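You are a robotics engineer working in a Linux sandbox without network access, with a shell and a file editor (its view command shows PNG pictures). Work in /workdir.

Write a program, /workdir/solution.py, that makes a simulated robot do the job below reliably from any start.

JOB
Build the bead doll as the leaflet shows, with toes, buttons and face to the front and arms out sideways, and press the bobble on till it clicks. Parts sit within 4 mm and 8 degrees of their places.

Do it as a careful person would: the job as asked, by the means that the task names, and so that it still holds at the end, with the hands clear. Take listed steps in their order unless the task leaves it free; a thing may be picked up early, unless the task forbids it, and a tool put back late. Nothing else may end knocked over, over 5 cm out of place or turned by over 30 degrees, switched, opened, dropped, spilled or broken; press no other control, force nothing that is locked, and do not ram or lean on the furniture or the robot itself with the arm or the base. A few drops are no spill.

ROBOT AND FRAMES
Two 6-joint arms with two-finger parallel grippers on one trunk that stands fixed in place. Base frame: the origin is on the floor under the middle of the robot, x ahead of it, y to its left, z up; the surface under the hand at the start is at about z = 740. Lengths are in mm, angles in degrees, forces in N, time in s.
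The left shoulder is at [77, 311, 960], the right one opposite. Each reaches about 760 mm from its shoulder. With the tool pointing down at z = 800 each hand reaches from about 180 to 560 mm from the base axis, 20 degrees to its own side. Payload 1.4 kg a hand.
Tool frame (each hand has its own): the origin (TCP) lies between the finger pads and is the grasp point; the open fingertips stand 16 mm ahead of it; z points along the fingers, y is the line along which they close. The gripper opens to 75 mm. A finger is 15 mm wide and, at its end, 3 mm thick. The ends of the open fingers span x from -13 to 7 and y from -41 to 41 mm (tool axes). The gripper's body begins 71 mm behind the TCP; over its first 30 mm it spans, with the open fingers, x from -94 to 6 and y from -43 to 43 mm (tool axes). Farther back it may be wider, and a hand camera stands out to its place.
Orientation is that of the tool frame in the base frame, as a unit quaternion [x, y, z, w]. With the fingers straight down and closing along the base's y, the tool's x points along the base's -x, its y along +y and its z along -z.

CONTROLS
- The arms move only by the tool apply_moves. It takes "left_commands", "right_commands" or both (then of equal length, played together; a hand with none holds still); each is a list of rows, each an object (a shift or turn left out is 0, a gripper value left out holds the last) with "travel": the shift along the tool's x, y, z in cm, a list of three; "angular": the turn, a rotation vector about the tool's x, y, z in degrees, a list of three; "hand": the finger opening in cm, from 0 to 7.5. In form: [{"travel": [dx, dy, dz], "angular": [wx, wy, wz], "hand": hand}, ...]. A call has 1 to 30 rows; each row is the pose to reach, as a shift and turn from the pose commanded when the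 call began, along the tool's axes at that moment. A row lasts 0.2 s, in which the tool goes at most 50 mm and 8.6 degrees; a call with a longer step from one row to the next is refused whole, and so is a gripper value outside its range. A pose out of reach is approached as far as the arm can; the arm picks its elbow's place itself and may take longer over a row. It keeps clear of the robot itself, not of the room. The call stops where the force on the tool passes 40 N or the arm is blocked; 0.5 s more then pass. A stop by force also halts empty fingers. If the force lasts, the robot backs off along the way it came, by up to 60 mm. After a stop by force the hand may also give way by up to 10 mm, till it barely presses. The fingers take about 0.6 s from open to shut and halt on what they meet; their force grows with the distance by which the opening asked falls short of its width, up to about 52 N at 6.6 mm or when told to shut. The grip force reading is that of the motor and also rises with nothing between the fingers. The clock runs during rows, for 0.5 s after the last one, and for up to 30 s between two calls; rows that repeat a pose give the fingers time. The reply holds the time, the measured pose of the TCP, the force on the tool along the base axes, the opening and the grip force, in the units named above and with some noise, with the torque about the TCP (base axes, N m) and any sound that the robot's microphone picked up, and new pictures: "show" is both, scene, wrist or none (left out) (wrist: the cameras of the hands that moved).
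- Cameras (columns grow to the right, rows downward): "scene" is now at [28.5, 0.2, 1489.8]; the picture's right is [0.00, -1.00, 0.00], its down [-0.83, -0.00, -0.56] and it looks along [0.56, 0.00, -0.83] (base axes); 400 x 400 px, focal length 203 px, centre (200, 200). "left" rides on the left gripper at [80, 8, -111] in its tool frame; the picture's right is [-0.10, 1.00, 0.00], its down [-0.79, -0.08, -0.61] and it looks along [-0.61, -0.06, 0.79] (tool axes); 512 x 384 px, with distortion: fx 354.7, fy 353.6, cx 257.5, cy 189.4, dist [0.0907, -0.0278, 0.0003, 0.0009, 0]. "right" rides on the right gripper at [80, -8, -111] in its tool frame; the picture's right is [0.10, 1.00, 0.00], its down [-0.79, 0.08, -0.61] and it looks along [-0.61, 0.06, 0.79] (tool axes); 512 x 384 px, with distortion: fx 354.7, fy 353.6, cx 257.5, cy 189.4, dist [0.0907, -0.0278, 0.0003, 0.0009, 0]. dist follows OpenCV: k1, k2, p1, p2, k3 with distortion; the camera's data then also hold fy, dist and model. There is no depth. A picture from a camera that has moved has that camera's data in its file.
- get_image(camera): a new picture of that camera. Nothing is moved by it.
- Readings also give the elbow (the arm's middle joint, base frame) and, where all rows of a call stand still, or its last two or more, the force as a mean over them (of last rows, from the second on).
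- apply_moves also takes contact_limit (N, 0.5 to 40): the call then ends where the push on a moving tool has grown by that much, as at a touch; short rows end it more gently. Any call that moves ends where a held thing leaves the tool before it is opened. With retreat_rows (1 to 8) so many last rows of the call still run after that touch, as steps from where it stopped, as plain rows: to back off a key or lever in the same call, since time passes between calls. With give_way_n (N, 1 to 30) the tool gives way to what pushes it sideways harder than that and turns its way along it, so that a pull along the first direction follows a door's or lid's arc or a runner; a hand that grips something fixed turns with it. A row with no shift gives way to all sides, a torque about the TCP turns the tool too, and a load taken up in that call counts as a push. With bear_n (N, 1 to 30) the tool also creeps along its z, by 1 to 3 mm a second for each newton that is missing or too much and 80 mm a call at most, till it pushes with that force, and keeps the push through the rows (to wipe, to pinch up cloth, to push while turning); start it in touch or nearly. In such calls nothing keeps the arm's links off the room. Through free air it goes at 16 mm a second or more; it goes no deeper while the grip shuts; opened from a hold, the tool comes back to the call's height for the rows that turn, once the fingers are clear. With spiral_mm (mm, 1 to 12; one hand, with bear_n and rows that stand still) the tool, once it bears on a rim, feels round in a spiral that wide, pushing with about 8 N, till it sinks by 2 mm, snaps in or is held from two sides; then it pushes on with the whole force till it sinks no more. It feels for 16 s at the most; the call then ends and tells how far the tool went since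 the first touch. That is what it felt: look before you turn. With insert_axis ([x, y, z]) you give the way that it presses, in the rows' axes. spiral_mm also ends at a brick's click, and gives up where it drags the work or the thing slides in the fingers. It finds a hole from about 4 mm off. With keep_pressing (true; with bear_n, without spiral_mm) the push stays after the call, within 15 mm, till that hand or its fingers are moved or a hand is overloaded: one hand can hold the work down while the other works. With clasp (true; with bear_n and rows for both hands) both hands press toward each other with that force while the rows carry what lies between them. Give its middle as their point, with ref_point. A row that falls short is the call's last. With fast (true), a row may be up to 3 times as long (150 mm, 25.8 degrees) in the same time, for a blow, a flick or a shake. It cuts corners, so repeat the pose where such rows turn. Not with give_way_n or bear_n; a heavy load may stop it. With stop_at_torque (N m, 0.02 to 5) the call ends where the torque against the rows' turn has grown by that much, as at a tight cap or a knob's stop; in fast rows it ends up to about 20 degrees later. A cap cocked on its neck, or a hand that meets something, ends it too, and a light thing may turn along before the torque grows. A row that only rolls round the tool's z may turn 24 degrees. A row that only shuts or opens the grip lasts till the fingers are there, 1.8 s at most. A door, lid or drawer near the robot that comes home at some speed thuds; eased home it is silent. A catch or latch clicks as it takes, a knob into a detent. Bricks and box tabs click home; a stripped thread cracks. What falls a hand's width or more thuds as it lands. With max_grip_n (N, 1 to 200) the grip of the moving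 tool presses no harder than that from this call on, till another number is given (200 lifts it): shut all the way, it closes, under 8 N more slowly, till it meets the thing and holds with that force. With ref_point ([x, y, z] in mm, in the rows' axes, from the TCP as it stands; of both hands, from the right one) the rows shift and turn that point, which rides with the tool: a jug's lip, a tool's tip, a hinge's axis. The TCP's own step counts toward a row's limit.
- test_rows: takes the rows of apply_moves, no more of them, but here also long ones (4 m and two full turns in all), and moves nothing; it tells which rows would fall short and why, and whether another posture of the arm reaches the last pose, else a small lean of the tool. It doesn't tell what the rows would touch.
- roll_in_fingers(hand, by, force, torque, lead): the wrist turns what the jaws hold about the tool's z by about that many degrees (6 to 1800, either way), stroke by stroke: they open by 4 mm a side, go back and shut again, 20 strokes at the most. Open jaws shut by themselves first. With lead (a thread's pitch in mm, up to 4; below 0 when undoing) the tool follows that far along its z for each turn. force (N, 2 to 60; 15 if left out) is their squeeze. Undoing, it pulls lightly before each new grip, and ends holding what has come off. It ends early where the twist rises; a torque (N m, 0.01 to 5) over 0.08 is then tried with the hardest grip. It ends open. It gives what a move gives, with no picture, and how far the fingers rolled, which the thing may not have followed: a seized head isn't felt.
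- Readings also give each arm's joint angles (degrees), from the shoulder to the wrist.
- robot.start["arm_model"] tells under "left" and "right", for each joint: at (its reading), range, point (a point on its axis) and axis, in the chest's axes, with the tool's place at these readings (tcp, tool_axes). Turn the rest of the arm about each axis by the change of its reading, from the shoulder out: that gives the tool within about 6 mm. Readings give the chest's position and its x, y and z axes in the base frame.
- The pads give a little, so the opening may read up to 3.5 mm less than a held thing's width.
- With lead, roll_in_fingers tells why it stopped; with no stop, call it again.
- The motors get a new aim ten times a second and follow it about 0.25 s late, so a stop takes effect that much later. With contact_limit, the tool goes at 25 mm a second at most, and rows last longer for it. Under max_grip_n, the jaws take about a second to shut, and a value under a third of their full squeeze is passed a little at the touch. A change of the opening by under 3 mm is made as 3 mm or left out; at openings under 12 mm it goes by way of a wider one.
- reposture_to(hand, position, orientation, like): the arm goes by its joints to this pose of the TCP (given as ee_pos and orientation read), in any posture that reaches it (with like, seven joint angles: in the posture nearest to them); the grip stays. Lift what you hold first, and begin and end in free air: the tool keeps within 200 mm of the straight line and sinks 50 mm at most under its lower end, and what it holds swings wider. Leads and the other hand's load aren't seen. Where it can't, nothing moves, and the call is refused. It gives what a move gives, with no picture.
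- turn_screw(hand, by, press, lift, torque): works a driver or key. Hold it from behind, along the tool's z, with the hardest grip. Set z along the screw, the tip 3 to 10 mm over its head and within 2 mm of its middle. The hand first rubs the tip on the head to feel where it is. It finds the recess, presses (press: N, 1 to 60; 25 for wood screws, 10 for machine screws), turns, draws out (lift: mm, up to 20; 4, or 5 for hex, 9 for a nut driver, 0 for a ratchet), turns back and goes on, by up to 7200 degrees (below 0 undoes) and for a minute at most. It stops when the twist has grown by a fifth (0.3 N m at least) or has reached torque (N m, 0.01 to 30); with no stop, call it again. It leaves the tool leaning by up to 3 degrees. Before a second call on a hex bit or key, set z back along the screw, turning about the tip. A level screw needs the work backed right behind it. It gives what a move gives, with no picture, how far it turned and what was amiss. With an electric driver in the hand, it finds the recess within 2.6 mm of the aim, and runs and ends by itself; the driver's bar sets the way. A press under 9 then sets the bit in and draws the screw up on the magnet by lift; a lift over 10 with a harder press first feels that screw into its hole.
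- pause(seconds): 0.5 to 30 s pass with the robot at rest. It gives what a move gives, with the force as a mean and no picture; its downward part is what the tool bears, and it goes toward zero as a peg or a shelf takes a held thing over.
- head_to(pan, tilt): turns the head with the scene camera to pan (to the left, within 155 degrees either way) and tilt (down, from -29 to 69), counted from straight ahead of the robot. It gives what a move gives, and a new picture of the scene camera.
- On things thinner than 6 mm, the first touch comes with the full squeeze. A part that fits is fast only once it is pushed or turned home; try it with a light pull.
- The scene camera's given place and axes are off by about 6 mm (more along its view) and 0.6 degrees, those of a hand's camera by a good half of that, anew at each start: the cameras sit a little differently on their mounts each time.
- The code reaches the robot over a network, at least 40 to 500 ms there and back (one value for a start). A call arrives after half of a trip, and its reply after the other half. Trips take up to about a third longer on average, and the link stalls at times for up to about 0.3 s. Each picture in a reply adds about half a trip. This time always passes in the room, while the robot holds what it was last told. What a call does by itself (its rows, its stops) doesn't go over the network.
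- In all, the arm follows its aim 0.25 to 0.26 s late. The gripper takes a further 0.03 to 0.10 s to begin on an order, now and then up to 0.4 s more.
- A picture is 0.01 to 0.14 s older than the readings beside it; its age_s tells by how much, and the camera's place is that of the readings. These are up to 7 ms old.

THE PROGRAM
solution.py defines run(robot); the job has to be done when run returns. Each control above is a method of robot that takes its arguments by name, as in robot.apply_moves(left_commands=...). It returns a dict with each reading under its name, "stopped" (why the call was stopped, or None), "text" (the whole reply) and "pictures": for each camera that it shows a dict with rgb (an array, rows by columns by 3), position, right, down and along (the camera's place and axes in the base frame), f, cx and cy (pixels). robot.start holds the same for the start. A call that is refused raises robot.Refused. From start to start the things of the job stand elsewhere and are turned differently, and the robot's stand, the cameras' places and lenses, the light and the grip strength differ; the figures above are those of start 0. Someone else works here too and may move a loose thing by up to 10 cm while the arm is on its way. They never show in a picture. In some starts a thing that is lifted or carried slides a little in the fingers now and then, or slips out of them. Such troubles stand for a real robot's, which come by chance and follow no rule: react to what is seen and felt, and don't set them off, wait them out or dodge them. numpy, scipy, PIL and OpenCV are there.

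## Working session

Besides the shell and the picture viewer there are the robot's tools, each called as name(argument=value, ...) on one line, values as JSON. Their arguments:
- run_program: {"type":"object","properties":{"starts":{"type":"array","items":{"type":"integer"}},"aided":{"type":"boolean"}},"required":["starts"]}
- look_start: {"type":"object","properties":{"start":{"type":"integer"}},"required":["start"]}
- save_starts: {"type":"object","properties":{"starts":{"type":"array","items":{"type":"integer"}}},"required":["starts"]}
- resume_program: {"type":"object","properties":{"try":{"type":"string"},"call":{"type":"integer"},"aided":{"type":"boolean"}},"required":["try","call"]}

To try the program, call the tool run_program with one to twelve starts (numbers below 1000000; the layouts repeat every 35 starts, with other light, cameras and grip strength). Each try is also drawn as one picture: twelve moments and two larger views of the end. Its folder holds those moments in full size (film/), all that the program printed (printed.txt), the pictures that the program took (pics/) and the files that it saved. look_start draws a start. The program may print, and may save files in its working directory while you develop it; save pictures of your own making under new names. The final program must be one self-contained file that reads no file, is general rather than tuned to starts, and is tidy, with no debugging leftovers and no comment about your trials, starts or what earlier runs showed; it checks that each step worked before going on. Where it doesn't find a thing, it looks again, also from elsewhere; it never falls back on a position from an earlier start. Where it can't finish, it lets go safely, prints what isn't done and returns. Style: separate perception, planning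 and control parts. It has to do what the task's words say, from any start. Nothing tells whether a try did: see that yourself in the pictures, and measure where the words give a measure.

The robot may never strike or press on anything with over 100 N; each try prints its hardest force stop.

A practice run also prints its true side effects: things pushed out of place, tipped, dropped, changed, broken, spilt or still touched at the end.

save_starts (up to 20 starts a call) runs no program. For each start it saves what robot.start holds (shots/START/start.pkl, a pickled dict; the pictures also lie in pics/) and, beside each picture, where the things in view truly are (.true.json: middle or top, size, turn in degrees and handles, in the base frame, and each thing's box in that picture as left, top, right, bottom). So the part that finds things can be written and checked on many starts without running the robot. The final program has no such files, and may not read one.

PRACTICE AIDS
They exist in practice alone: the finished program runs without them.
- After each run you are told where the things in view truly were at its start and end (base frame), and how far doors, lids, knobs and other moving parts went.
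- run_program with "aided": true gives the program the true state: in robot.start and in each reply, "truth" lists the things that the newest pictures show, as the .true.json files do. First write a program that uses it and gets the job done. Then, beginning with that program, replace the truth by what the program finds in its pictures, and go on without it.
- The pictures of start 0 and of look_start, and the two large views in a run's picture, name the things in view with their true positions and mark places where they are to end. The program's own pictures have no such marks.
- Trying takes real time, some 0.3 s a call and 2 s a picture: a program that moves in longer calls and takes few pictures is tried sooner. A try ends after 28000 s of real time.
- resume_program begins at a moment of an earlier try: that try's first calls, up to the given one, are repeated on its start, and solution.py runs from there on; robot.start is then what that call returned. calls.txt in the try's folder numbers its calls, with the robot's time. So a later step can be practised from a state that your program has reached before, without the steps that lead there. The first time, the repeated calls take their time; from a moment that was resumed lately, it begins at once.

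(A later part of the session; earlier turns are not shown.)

View /workdir/w/a.png

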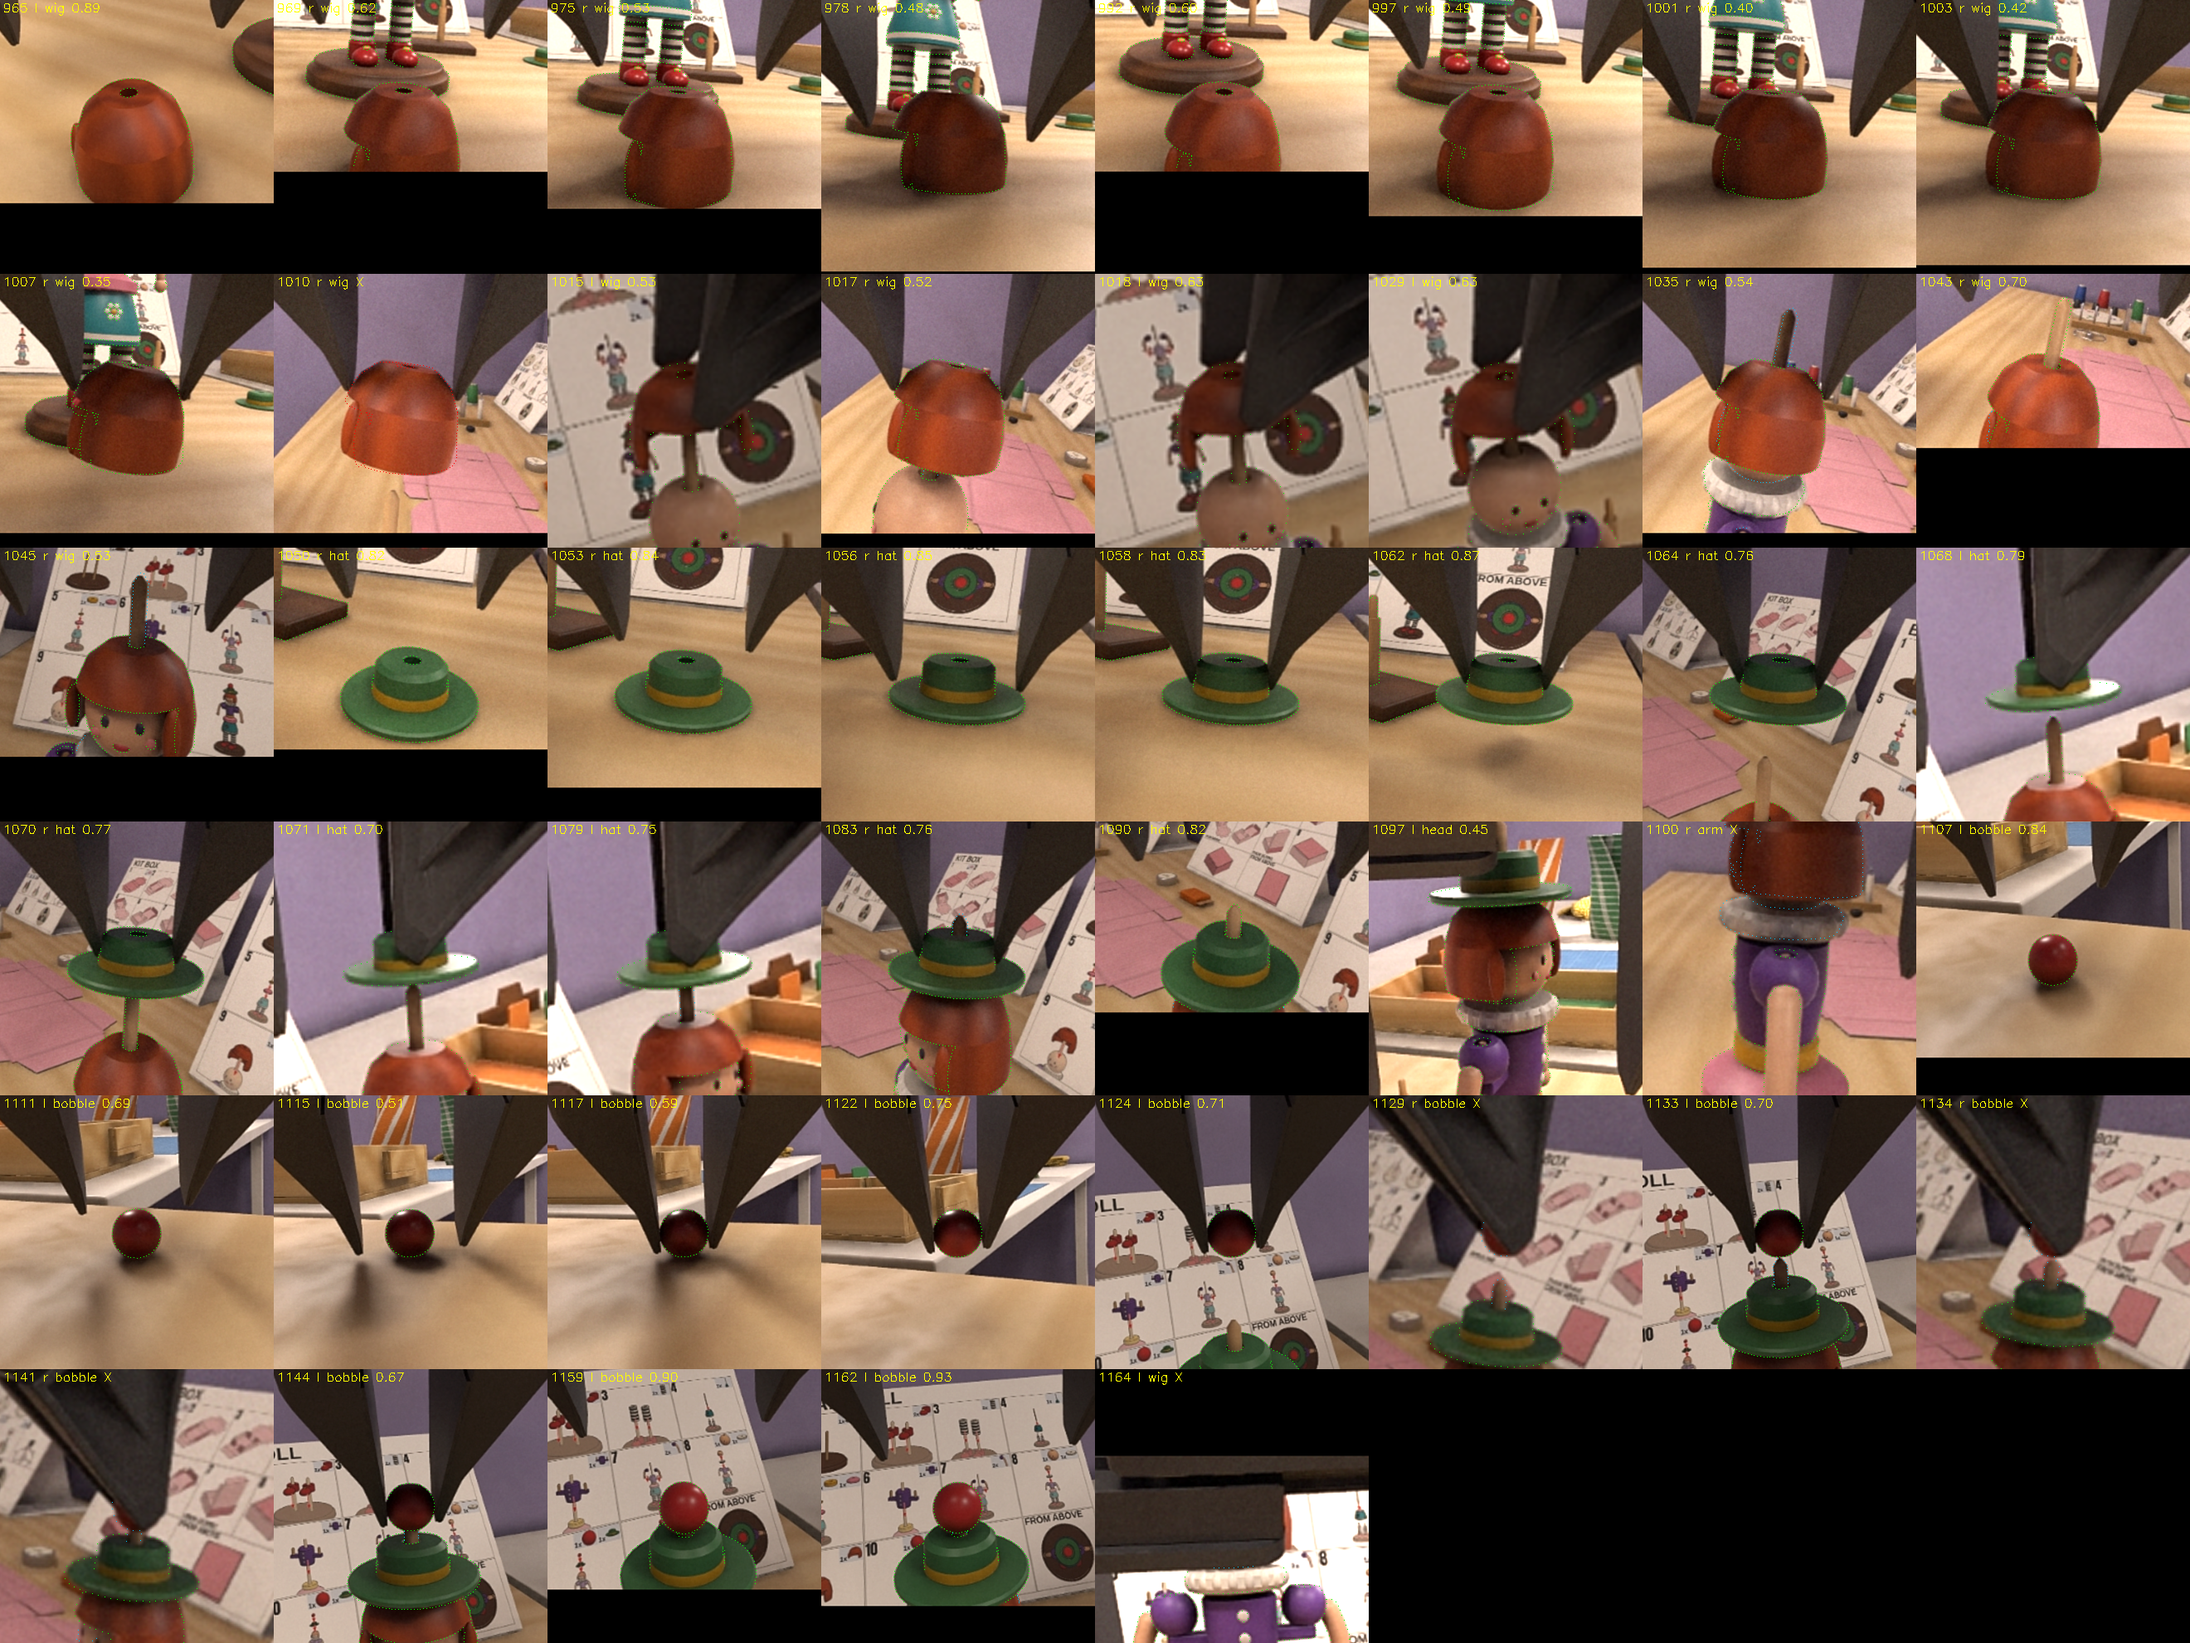

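View /workdir/runs/030_start16/film.png

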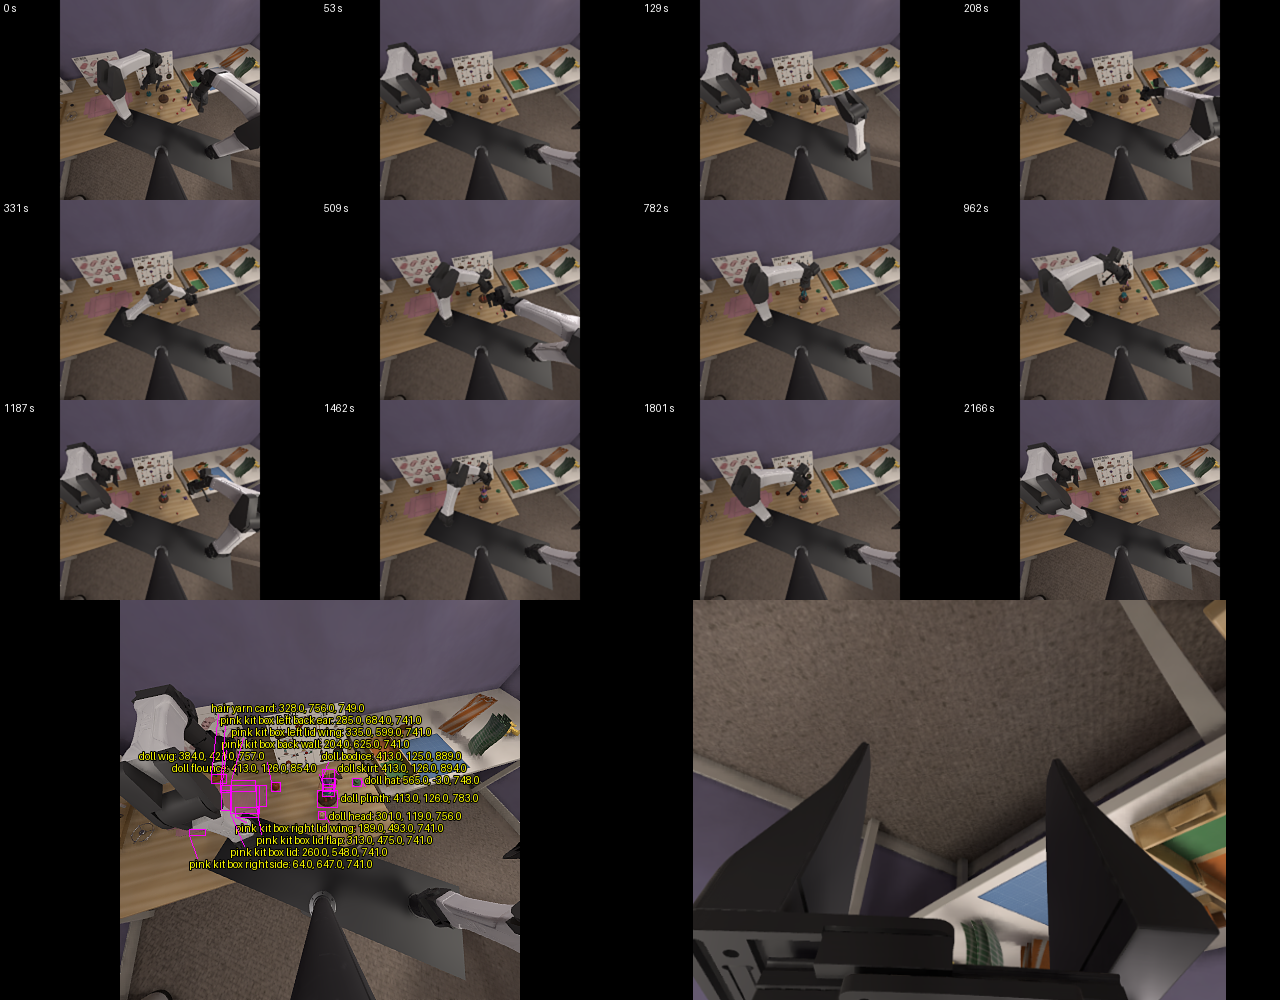

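```bash
cd /workdir/w; grep -n '"ruff": \[Hold\|"head": \[Hold\|"wig": \[Hold' -A0 ../src/planning.py; grep -n "ruff" ../runs/030_start16/log.txt | cut -c1-150 | tail -22 | head -3;  grep "look.*ruff" ../runs/030_start16/log.txt | tail -3 | cut -c1-160
```

```text
246:    "ruff": [Hold((0, 0, 4), 41)],
247:    "head": [Hold((0, 0, 15.8), 38)],
248:    "wig": [Hold((0, 0, 13), 45.8, 0, 20), Hold((0, 0, 22), 44.4, 16, cost=2.0)],
354:[870] plan ruff est [178.2 213.9 740.1] y-0.0 t0.1 | left w41 h-0p-20>h96p-20 cost 22.2 drop 0.0 to [412.7 122.2 907.1]
358:[878] before closing ruff est [178.2 213.9 740.1] y-0.0 t0.1
359:[880] trouble  the fingers did not close round the ruff
[474]    look right wig.94 sash.71 ruff.75 head.46 
[478]    look right wig.92 sash.64 ruff.73 head.53 
[731]    look right skir.46 wig.54 bodi.69 flou.87 sash.91 ruff.56 arm.64 
```

```bash
cd /workdir; ls; wc -l src/*.py; ls runs | tail -20
```

```text
pics
runs
shots
solution.py
src
src_027
start0
w
   174 src/control.py
   256 src/doll.py
   171 src/geometry.py
   151 src/hands.py
   442 src/job.py
   516 src/planning.py
   407 src/scene.py
   225 src/shapes.py
   232 src/vision.py
   252 src/world.py
  2826 total
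028_start15
028_start17
028_start18
028_start19
028_start21
028_start22
028_start4
028_start5
029_start16
029_start24
029_start28
029_start33
030_start0
030_start14
030_start16
030_start17
030_start24
030_start31
030_start33
030_start6
```

```bash
cd /workdir; cat src/job.py
```

```text
from hands import *
# ---- begin
# ======================================================================================
# The job
# ======================================================================================
class Builder:
    GRIP_FORCE, FULL_GRIP, PRESS_FORCE = 30.0, 200.0, 27.0
    MOST_MOVES, MOST_TROUBLES, MOST_SEARCHES = 160, 12, 3

    def __init__(self, robot):
        self.hands = Hands(robot)
        self.scene, self.world, self.arms = self.hands.scene, self.hands.world, self.hands.arms
        self.doll = self.attempt = None
        self.exits, self.searches = {}, 0

    def note(self, *words):
        pass

    # ---------------------------------------------------------------- looking
    def survey(self):
        sightings = self.hands.first_survey()
        self.scene.calibrate(sightings)
        self.scene.take_stock(sightings)
        if self.scene.wanted():
            self.scene.take_stock(sightings, self.scene.wanted())
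        self.hands.sync()
        if self.scene.wanted():
            self.search([], everywhere=True)
        if not self.world.of_kind("plinth"):
            raise Trouble("the plinth was not found")
        self.doll = Doll(self.world)

    def search(self, spots, everywhere):
        """Look for the missing parts round some spots, and then, if asked, all over the table."""
        self.note("search", None, self.scene.wanted(), spots)
        grid = [np.array([x, y, TABLE + 20]) for x in (270, 430, 590) for y in (-200, -40, 120, 280, 420)] * everywhere
        grid.sort(key=lambda spot: np.linalg.norm(spot - (spots or [(430, 100, TABLE)])[0]))
        sightings = []
        for spot, near in [(spot, near) for spot in spots for near in (220.0, 300.0)] + [(spot, 260.0) for spot in grid]:
            for _ in range(2):
                across = spot - sightings[-1].camera[:3, 3] if sightings else None
                sighting = self.hands.view(spot[None], near=near, across=across)
                sightings = sightings[-5:] + [sighting] * bool(sighting)
            wanted = self.scene.wanted()
            haunts = {kind: self.doll.haunts(kind) for kind in wanted} if self.doll else {}
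            for body in self.scene.take_stock(sightings, wanted, haunts):
                self.note("found", body)
                if self.doll:
                    self.doll.adopt(body)
            self.hands.sync()
            if not self.scene.wanted():
                return

    def find(self, body, everywhere=True):
        """Look for a part that is not where it was."""
        body.misses, body.mounted, before = max(body.misses, 1), False, body.place
        self.search([apply(before, middle_of(body.kind)[None])[0]], everywhere)
        if body is not self.doll.plinth:
            self.doll.adopt(body)
        elif body.misses or np.linalg.norm(body.place[:2, 3] - before[:2, 3]) < 1e-3:
            body.mounted = True
        else:
            self.doll.follow_plinth(before)

    def examine(self, body):
        """Look at a part from new sides until it is sure where it stands and which way it faces."""
        body.examined, around = True, turn(Z, np.arange(0.0, 360.0, 30.0))[:, :, 0]
        for views in range(4):
            if body.misses > 1 or (body.faced and body.confirmed and (views or not body.fallen)):
                return
            middle = apply(body.place, middle_of(body.kind)[None])
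            offsets = np.reshape(body.seen_from, (-1, 3)) - middle
            known = (np.exp(3 * unit(offsets) @ around.T) / np.linalg.norm(offsets, axis=1)[:, None] ** 2).sum(0)
            self.hands.view(middle, facing=around[known.argmin()])

    def inspect(self, bodies):
        """Look at some of the doll's parts from its front, or at an arm from its side. Return those not seen."""
        unseen, facing = set(bodies), self.doll.front
        if [body.kind for body in bodies] == ["arm"]:
            facing = facing + 2 * bodies[0].place[:3, 0]
            self.world.loosen(bodies, spread_of(0, 0, 0, 2.5))
        for angle in (0, 50, -50) if bodies else ():
            targets = np.array([apply(body.place, middle_of(body.kind)[None])[0] for body in unseen])
            sighting = self.hands.view(targets, facing=turn(Z, angle) @ facing, near=150.0 + np.ptp(targets[:, 2]))
            unseen = {body for body in unseen if not (sighting and body in sighting.fits and body.faced)}
            if not unseen:
                break
        self.note("checked", list(bodies), unseen)
        return unseen

    def review(self):
        """Look the whole doll over."""
        for kinds in (("shoe", "bodice"), ("head", "wig", "hat", "bobble")):
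            self.inspect([part for part in self.doll.parts if part.kind in kinds])
        for arm in self.world.of_kind("arm"):
            self.inspect([arm])

    def check_load(self, body, slip=1.0):
        """See where a carried part now sits in the fingers."""
        self.feel_load(body)
        self.doll.carried(body, slip)
        sighting = self.hands.look(body.holder)
        for wider in (1.0, 2.5):
            if body not in sighting.fits and body.misses:
                self.world.loosen([body], spread_of(2.5, 2.5, 6, 6) * wider ** 2, self.hands.tool(body.holder) @ pose(PAD))
                self.scene.take_in([sighting])
        return sighting

    def feel_load(self, body):
        if self.arms[body.holder].opening < max(1.2, 0.4 * body.width - 2):
            self.doll.dropped(body)
            raise Trouble(f"the {body.kind} has slipped out of the fingers")

    # ---------------------------------------------------------------- taking a part
    def fetch(self, body, grasp):
        """Close a hand on a part, where it stands or where the other hand holds it."""
        hands, side, arm = self.hands, grasp.side, self.arms[grasp.side]

        def target(distance=0.0):
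            hands.sync()
            return shifted(self.world.pose_of(body) @ grasp.grip, out * distance)

        def recheck(last_chance=False):
            seen.append(body in hands.look(side).fits)
            if last_chance and not (any(seen) or body.mounted or body.holder or body.misses):
                hands.view(apply(body.place, middle_of(body.kind)[None]), opposite(side))
                hands.park(opposite(side))
            step = step_between(planned, target())
            if (body.misses and not body.holder) or np.linalg.norm(step[:3]) > 12 or np.linalg.norm(step[3:]) > 14:
                raise Trouble(f"the {body.kind} is not as it was")

        planned, seen = self.world.pose_of(body) @ grasp.grip, []
        self.attempt, body.misses = (body, side, planned), 0
        if body.holder:
            out, clear = -planned[:3, 2], Relay.STAND_OFF - HOVER
            arm.set_fingers(min(OPEN, grasp.width + Relay.SLACK))
            hands.go_to(side, target(Relay.STAND_OFF))
        else:
            hands.park(opposite(side))
            out, clear = hands.way_out(side, body, planned, grasp.width)
            if hands.draw_near(side, target(clear + HOVER)):
                recheck()
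            arm.set_fingers(hands.widest(side, [target(), target(clear / 2)], grasp.width, [body]))
            hands.go_to(side, target(clear + HOVER))
        self.exits[side] = target(clear + HOVER)
        for distance in (min(clear + 4, 24) if body.holder else clear + 4, 0):
            recheck(last_chance=not distance)
            hands.glide(side, target(distance), PAD, across=1.5)
        hands.settle(side, target(), PAD, 1.0, 1.0, 1.5)
        recheck()
        hands.settle(side, target(), PAD, 0.8, 0.8, 1.2)
        self.note("before closing", body)
        opening = arm.opening
        arm.set_fingers(0, self.GRIP_FORCE)
        hands.sync()
        if not -4.5 < arm.opening - grasp.width < 2.5:
            arm.set_fingers(opening)
            self.world.loosen([body], spread_of(3, 0.5, 2, 8))
            raise Trouble(f"the fingers did not close round the {body.kind}")
        del self.exits[side]
        body.lay = body.lay if body.holder else body.place[:3, :3]
        self.doll.grasped(body, side, apply(grasp.grip, PAD[None])[0], grasp.width)
        self.check_load(body, 0.3)
        self.note("closed", body)

    def lift(self, body):
        """Take a held part up off the table or off its peg, and out from under the robot's stand."""
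        hands, side, stop = self.hands, body.holder, self.doll.departure(body)
        body.aloft, above = not stop.peg, shifted(hands.tool(side), Z * stop.rise)
        overhang = STAND.corners[:, 0].max() + 8 - apply(stop.place, skin_points(body.kind))[:, 0].min()
        if stop.peg and stop.peg[0].kind == "rest":
            self.ease_off(body, stop.peg[0])
        elif not stop.peg and overhang > 0:
            for ahead in (0, overhang):
                hands.glide(side, shifted(above, X * ahead + Z * (9 - stop.rise)), body.place[:3, 3], across=3.0)
            above = shifted(above, X * overhang)
        hands.glide(side, above, body.place[:3, 3], across=1.0 if stop.peg else 3.0)
        body.aloft = True
        self.check_load(body)
        self.note("lifted", body)

    def ease_off(self, body, rest):
        """Raise an arm a little on its post. If it binds there and takes the light rest along, put both back."""
        hands, side, tool = self.hands, body.holder, self.hands.tool(body.holder)
        relative = inverse(rest.place) @ self.world.pose_of(body)
        hands.glide(side, shifted(tool, 8 * Z), body.place[:3, 3], stride=5.0)
        self.world.loosen([rest], spread_of(1.5, 2.0, 3.0, 2.0))
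        hands.look(side)
        raised = (rest.place @ relative)[2, 3] - TABLE - relative[2, 3]
        self.note("eased", rest, raised)
        self.doll.landed(rest, pose(TABLE * Z))
        if raised > 3.5 or rest.misses:
            hands.glide(side, tool, body.place[:3, 3], stride=5.0)
            self.world.loosen([rest], spread_of(2.0, 0, 0, 3.0))
            self.release(body, rest, upright(relative[:3, 3], yaw_of(relative)))
            raise Trouble("the arm binds on its post")

    def hand_over(self, body, move):
        hands, giver = self.hands, body.holder
        self.attempt = body, giver, move.place @ move.grasp.grip
        hands.park(opposite(giver))
        hands.go_to(giver, move.place @ inverse(body.place))
        self.check_load(body)
        self.fetch(body, move.taker)
        self.exits[giver] = hands.tool(giver) @ pose(-Z * Relay.STAND_OFF)
        self.arms[giver].set_fingers(min(OPEN, move.grasp.width + Relay.SLACK))
        self.back_out(giver)
        hands.park(giver)
        self.check_load(body)
        self.note("handed over", body)

    # ---------------------------------------------------------------- leaving a part
    def deliver(self, body, move):
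        """Bring a held part to a stop, and let it go there."""
        hands, side = self.hands, body.holder
        support, tip = move.stop.peg or (None, 0.0)
        relative = inverse(support.place) @ move.place if support else move.place
        mouth = MOUTHS.get(body.kind, 0.0)

        def tool_at(height):
            seat = support.place @ relative @ pose(Z * height) if support else shifted(relative, Z * height)
            return seat @ inverse(body.place)

        def hole():
            return apply(body.place, mouth * Z[None])[0]

        self.attempt, self.arms[side].heard = (body, side, tool_at(0)), ""
        if body.aloft:
            hands.park(opposite(side))
            hands.go_to(side, tool_at(move.stop.rise))
            self.check_load(body)
            self.note("hover", body)
            if support:
                self.thread(body, support, tip - mouth, tool_at, hole)
        body.aloft = False
        try:
            hands.glide(side, tool_at(move.drop + 2.5), hole())
            self.check_load(body, 0.5)
            hands.settle(side, tool_at(move.drop + (1.8 if support else 1.0)), hole(), 1.0, 1.6 if support else 1.0, 1.2)
        except Trouble:
            self.note("held up", body)
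            if not body.holder or not (support and self.doll.departure(body).shares_peg(move.stop)):
                raise
        self.note("lowered", body)
        if body.kind == "bobble" and support:
            self.press(body)
        self.release(body, support, relative)

    def thread(self, body, support, tip, tool_at, hole):
        """Put a part's hole over the tip of a peg, with the free hand's camera watching from the side."""
        hands, side = self.hands, body.holder

        def watch():
            sightings = [self.check_load(body, 0.4)] + [hands.look(opposite(side)) for _ in range(bool(watched))]
            return any(part in sighting.fits for sighting in sightings for part in self.doll.parts)

        hands.glide(side, tool_at(tip + 8), hole(), stride=15.0, across=1.5)
        point = apply(tool_at(tip), hole()[None])[0]
        sight = point - self.world.arms[side].camera()[:3, 3]
        watched = hands.view(point + np.outer([-12, 0, 12], Z), opposite(side), across=sight)
        if self.doll.plinth.misses > 1 and not (watched and support in watched.fits):
            raise Trouble("the plinth is not where it was")
        body.aloft = False
        for attempt in range(6):
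            hands.settle(side, tool_at(tip + 3.5), hole(), 1.0, 1.5, 1.2)
            if not watch():
                self.doll.plinth.misses += 2
                raise Trouble("the plinth is not where it was")
            hands.settle(side, tool_at(tip + 2), hole(), 0.7, 1.5, 1.0)
            self.note("aligned", body)
            threaded = tool_at(max(tip - 9, 2.5))
            try:
                hands.glide(side, threaded, hole(), stride=4.0)
            except Trouble:
                self.feel_load(body)
                self.note("wiggle", body)
                self.arms[side].wiggle(hands.posture(side, threaded), 1.5 + 0.3 * attempt)
            if watched:
                self.doll.carried(body, 0.5)
                hands.look(opposite(side))
            else:
                self.check_load(body, 0.5)
            offset = (inverse(tool_at(tip) @ body.place) @ self.world.pose_of(body))[:3, 3]
            self.note("entered", body, offset)
            if offset[2] < -4.5 and np.hypot(*offset[:2]) < 4:
                return hands.park(opposite(side))
            self.doll.rocked()
            hands.glide(side, shifted(hands.tool(side), Z * (4 - offset[2])), hole(), across=2.0)
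        raise Trouble(f"the {body.kind} does not go onto its peg")

    def press(self, body):
        """Push the bobble home."""
        arm = self.arms[body.holder]
        if "snap" not in arm.heard:
            arm.set_fingers(0, self.FULL_GRIP)
            arm.press(body.place[:3, 3], self.PRESS_FORCE, "snap")
            self.hands.sync()
        self.doll.clicked = "snap" in arm.heard
        self.note("pressed", body, arm.heard)

    def release(self, body, support, relative):
        hands, side, arm = self.hands, body.holder, self.arms[body.holder]
        tool = hands.tool(side)
        out, clear = hands.way_out(side, body, tool, body.width)
        self.exits[side] = shifted(tool, out * (clear + HOVER))
        opening = hands.widest(side, [tool, shifted(tool, out * clear / 2)], body.width)
        self.doll.released(body, support, relative)
        arm.set_fingers(opening, self.GRIP_FORCE)
        self.back_out(side)
        arm.set_fingers(hands.widest(side, [hands.tool(side)], arm.opening, most=25.0))
        seen = body in hands.look(side).fits
        self.note("released", body)
        if not support:
            body.misses, body.examined, body.seen_from = body.misses + (not seen), False, body.seen_from[-2:]
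        elif (not seen or body.kind in ("arm", "head", "wig", "bobble")) and self.inspect([body]) and body.misses:
            self.find(body)

    def back_out(self, side):
        """Draw an empty hand away from the parts, along the way that it came or that was chosen for it."""
        hands, goal = self.hands, self.exits.pop(side)
        tool = hands.tool(side)
        way = goal[:3, 3] - tool[:3, 3]
        length = np.linalg.norm(way)
        if length > HOVER:
            hands.glide(side, shifted(tool, way * (length - HOVER + 3) / length), PAD, across=1.5)
        hands.glide(side, shifted(tool, way), PAD, stride=25.0, across=3.0)

    # ---------------------------------------------------------------- the steps
    def set_aside(self, body):
        """Put a part down at a free place on the table."""
        for _ in range(2 - bool(body.holder)):
            if body.holder and not body.aloft:
                self.lift(body)
            move = self.doll.plan_aside(body, self.hands.parking)
            self.note("plan", body, move)
            if move is None:
                raise Trouble(f"there is no way to put the {body.kind} aside")
            if body.holder:
                self.deliver(body, move)
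            else:
                self.fetch(body, move.grasp)

    def advance(self, bodies):
        """Make the next move with one of the parts of a step."""
        body = bodies[0]
        if not body.holder and not body.mounted:
            if body.misses:
                return self.find(body)
            if not body.examined:
                return self.examine(body)
            if self.doll.burden(body):
                return self.set_aside(self.doll.burden(body))
            if body.kind == "arm" and body.seat is None and len(bodies) == 2 and not (bodies[1].mounted or bodies[1].misses):
                return self.doll.allot(bodies, self.hands.parking)
        body.corrections += body.mounted
        move = self.doll.plan(body, self.hands.parking)
        self.note("plan", body, move)
        if body.holder and not body.aloft and not (move and move.stop and self.doll.departure(body).shares_peg(move.stop)):
            self.lift(body)
        elif move and not body.holder:
            self.fetch(body, move.grasp)
        elif move:
            (self.hand_over if move.taker else self.deliver)(body, move)
        elif not body.mounted:
            self.attempt, body.examined = (body, None, np.eye(4)), False
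            obstacle = body if body.holder else self.doll.neighbour(body)
            if obstacle:
                self.set_aside(obstacle)
            raise Trouble(f"no way was found to move the {body.kind}")

    def recover(self):
        """After trouble: get the empty hands clear, and note what was lost."""
        self.hands.sync()
        for side in list(self.exits):
            self.back_out(side)
        for body in filter(None, map(self.world.held_by, SIDES)):
            self.feel_load(body)

    def tend_strays(self, kind):
        """Deal with what is in the way of the next step: a wrong part in a hand, or things that have been moved."""
        held = [body for body in self.world.bodies if body.holder]
        if held and held[0].kind != kind:
            self.set_aside(held[0])
        elif self.doll.plinth.misses > 1 and (not held or held[0].aloft):
            self.find(self.doll.plinth)
            self.doll.plinth.misses = 0
        elif not held:
            for body in self.world.bodies:
                if body.misses > 1 and not body.mounted and body.kind != kind and not body.sought:
                    body.sought = True
                    self.find(body, everywhere=False)

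    def build(self):
        """Work until every part sits in its place, or until trying again is of no use."""
        approved = None
        for _ in range(self.MOST_MOVES):
            try:
                self.recover()
                self.tend_strays(self.doll.next_kind()[0])
                kind, bodies = self.doll.next_kind()
                self.note("next", None, kind)
                if kind in ("bobble", None) and approved != [kind]:
                    approved = [kind]
                    self.review()
                elif kind is None:
                    return
                elif bodies and not (bodies[0].misses and not bodies[0].holder and not bodies[0].mounted):
                    self.advance(bodies)
                elif self.searches == self.MOST_SEARCHES:
                    return print(f"The {kind} cannot be found.")
                else:
                    self.find(bodies[0]) if bodies else self.search([], everywhere=True)
                    self.searches = (self.searches + 1) * (kind in self.scene.wanted())
            except Trouble as trouble:
                self.note("trouble", None, trouble)
                if self.attempt:
                    body, *grasp = self.attempt
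                    body.troubles.append(grasp)
                    if len(body.troubles) > self.MOST_TROUBLES:
                        return print(f"Giving up: {trouble}.")

    def finish(self):
        """Put down what is still held, and take both hands out of the way."""
        for side in SIDES:
            for action in (self.recover, lambda: self.world.held_by(side) and self.set_aside(self.world.held_by(side)),
                           lambda: self.hands.park(side)):
                try:
                    action()
                except Trouble as trouble:
                    print(f"While tidying up: {trouble}.")


def run(robot):
    builder = Builder(robot)
    try:
        builder.survey()
        builder.build()
    except Trouble as trouble:
        print(f"Stopped: {trouble}.")
    builder.finish()
    undone = builder.doll.undone() if builder.doll else list(STEP_OF)
    print(f"Not done: {', '.join(undone)}." if undone else "The doll is built and the bobble has clicked.")
```

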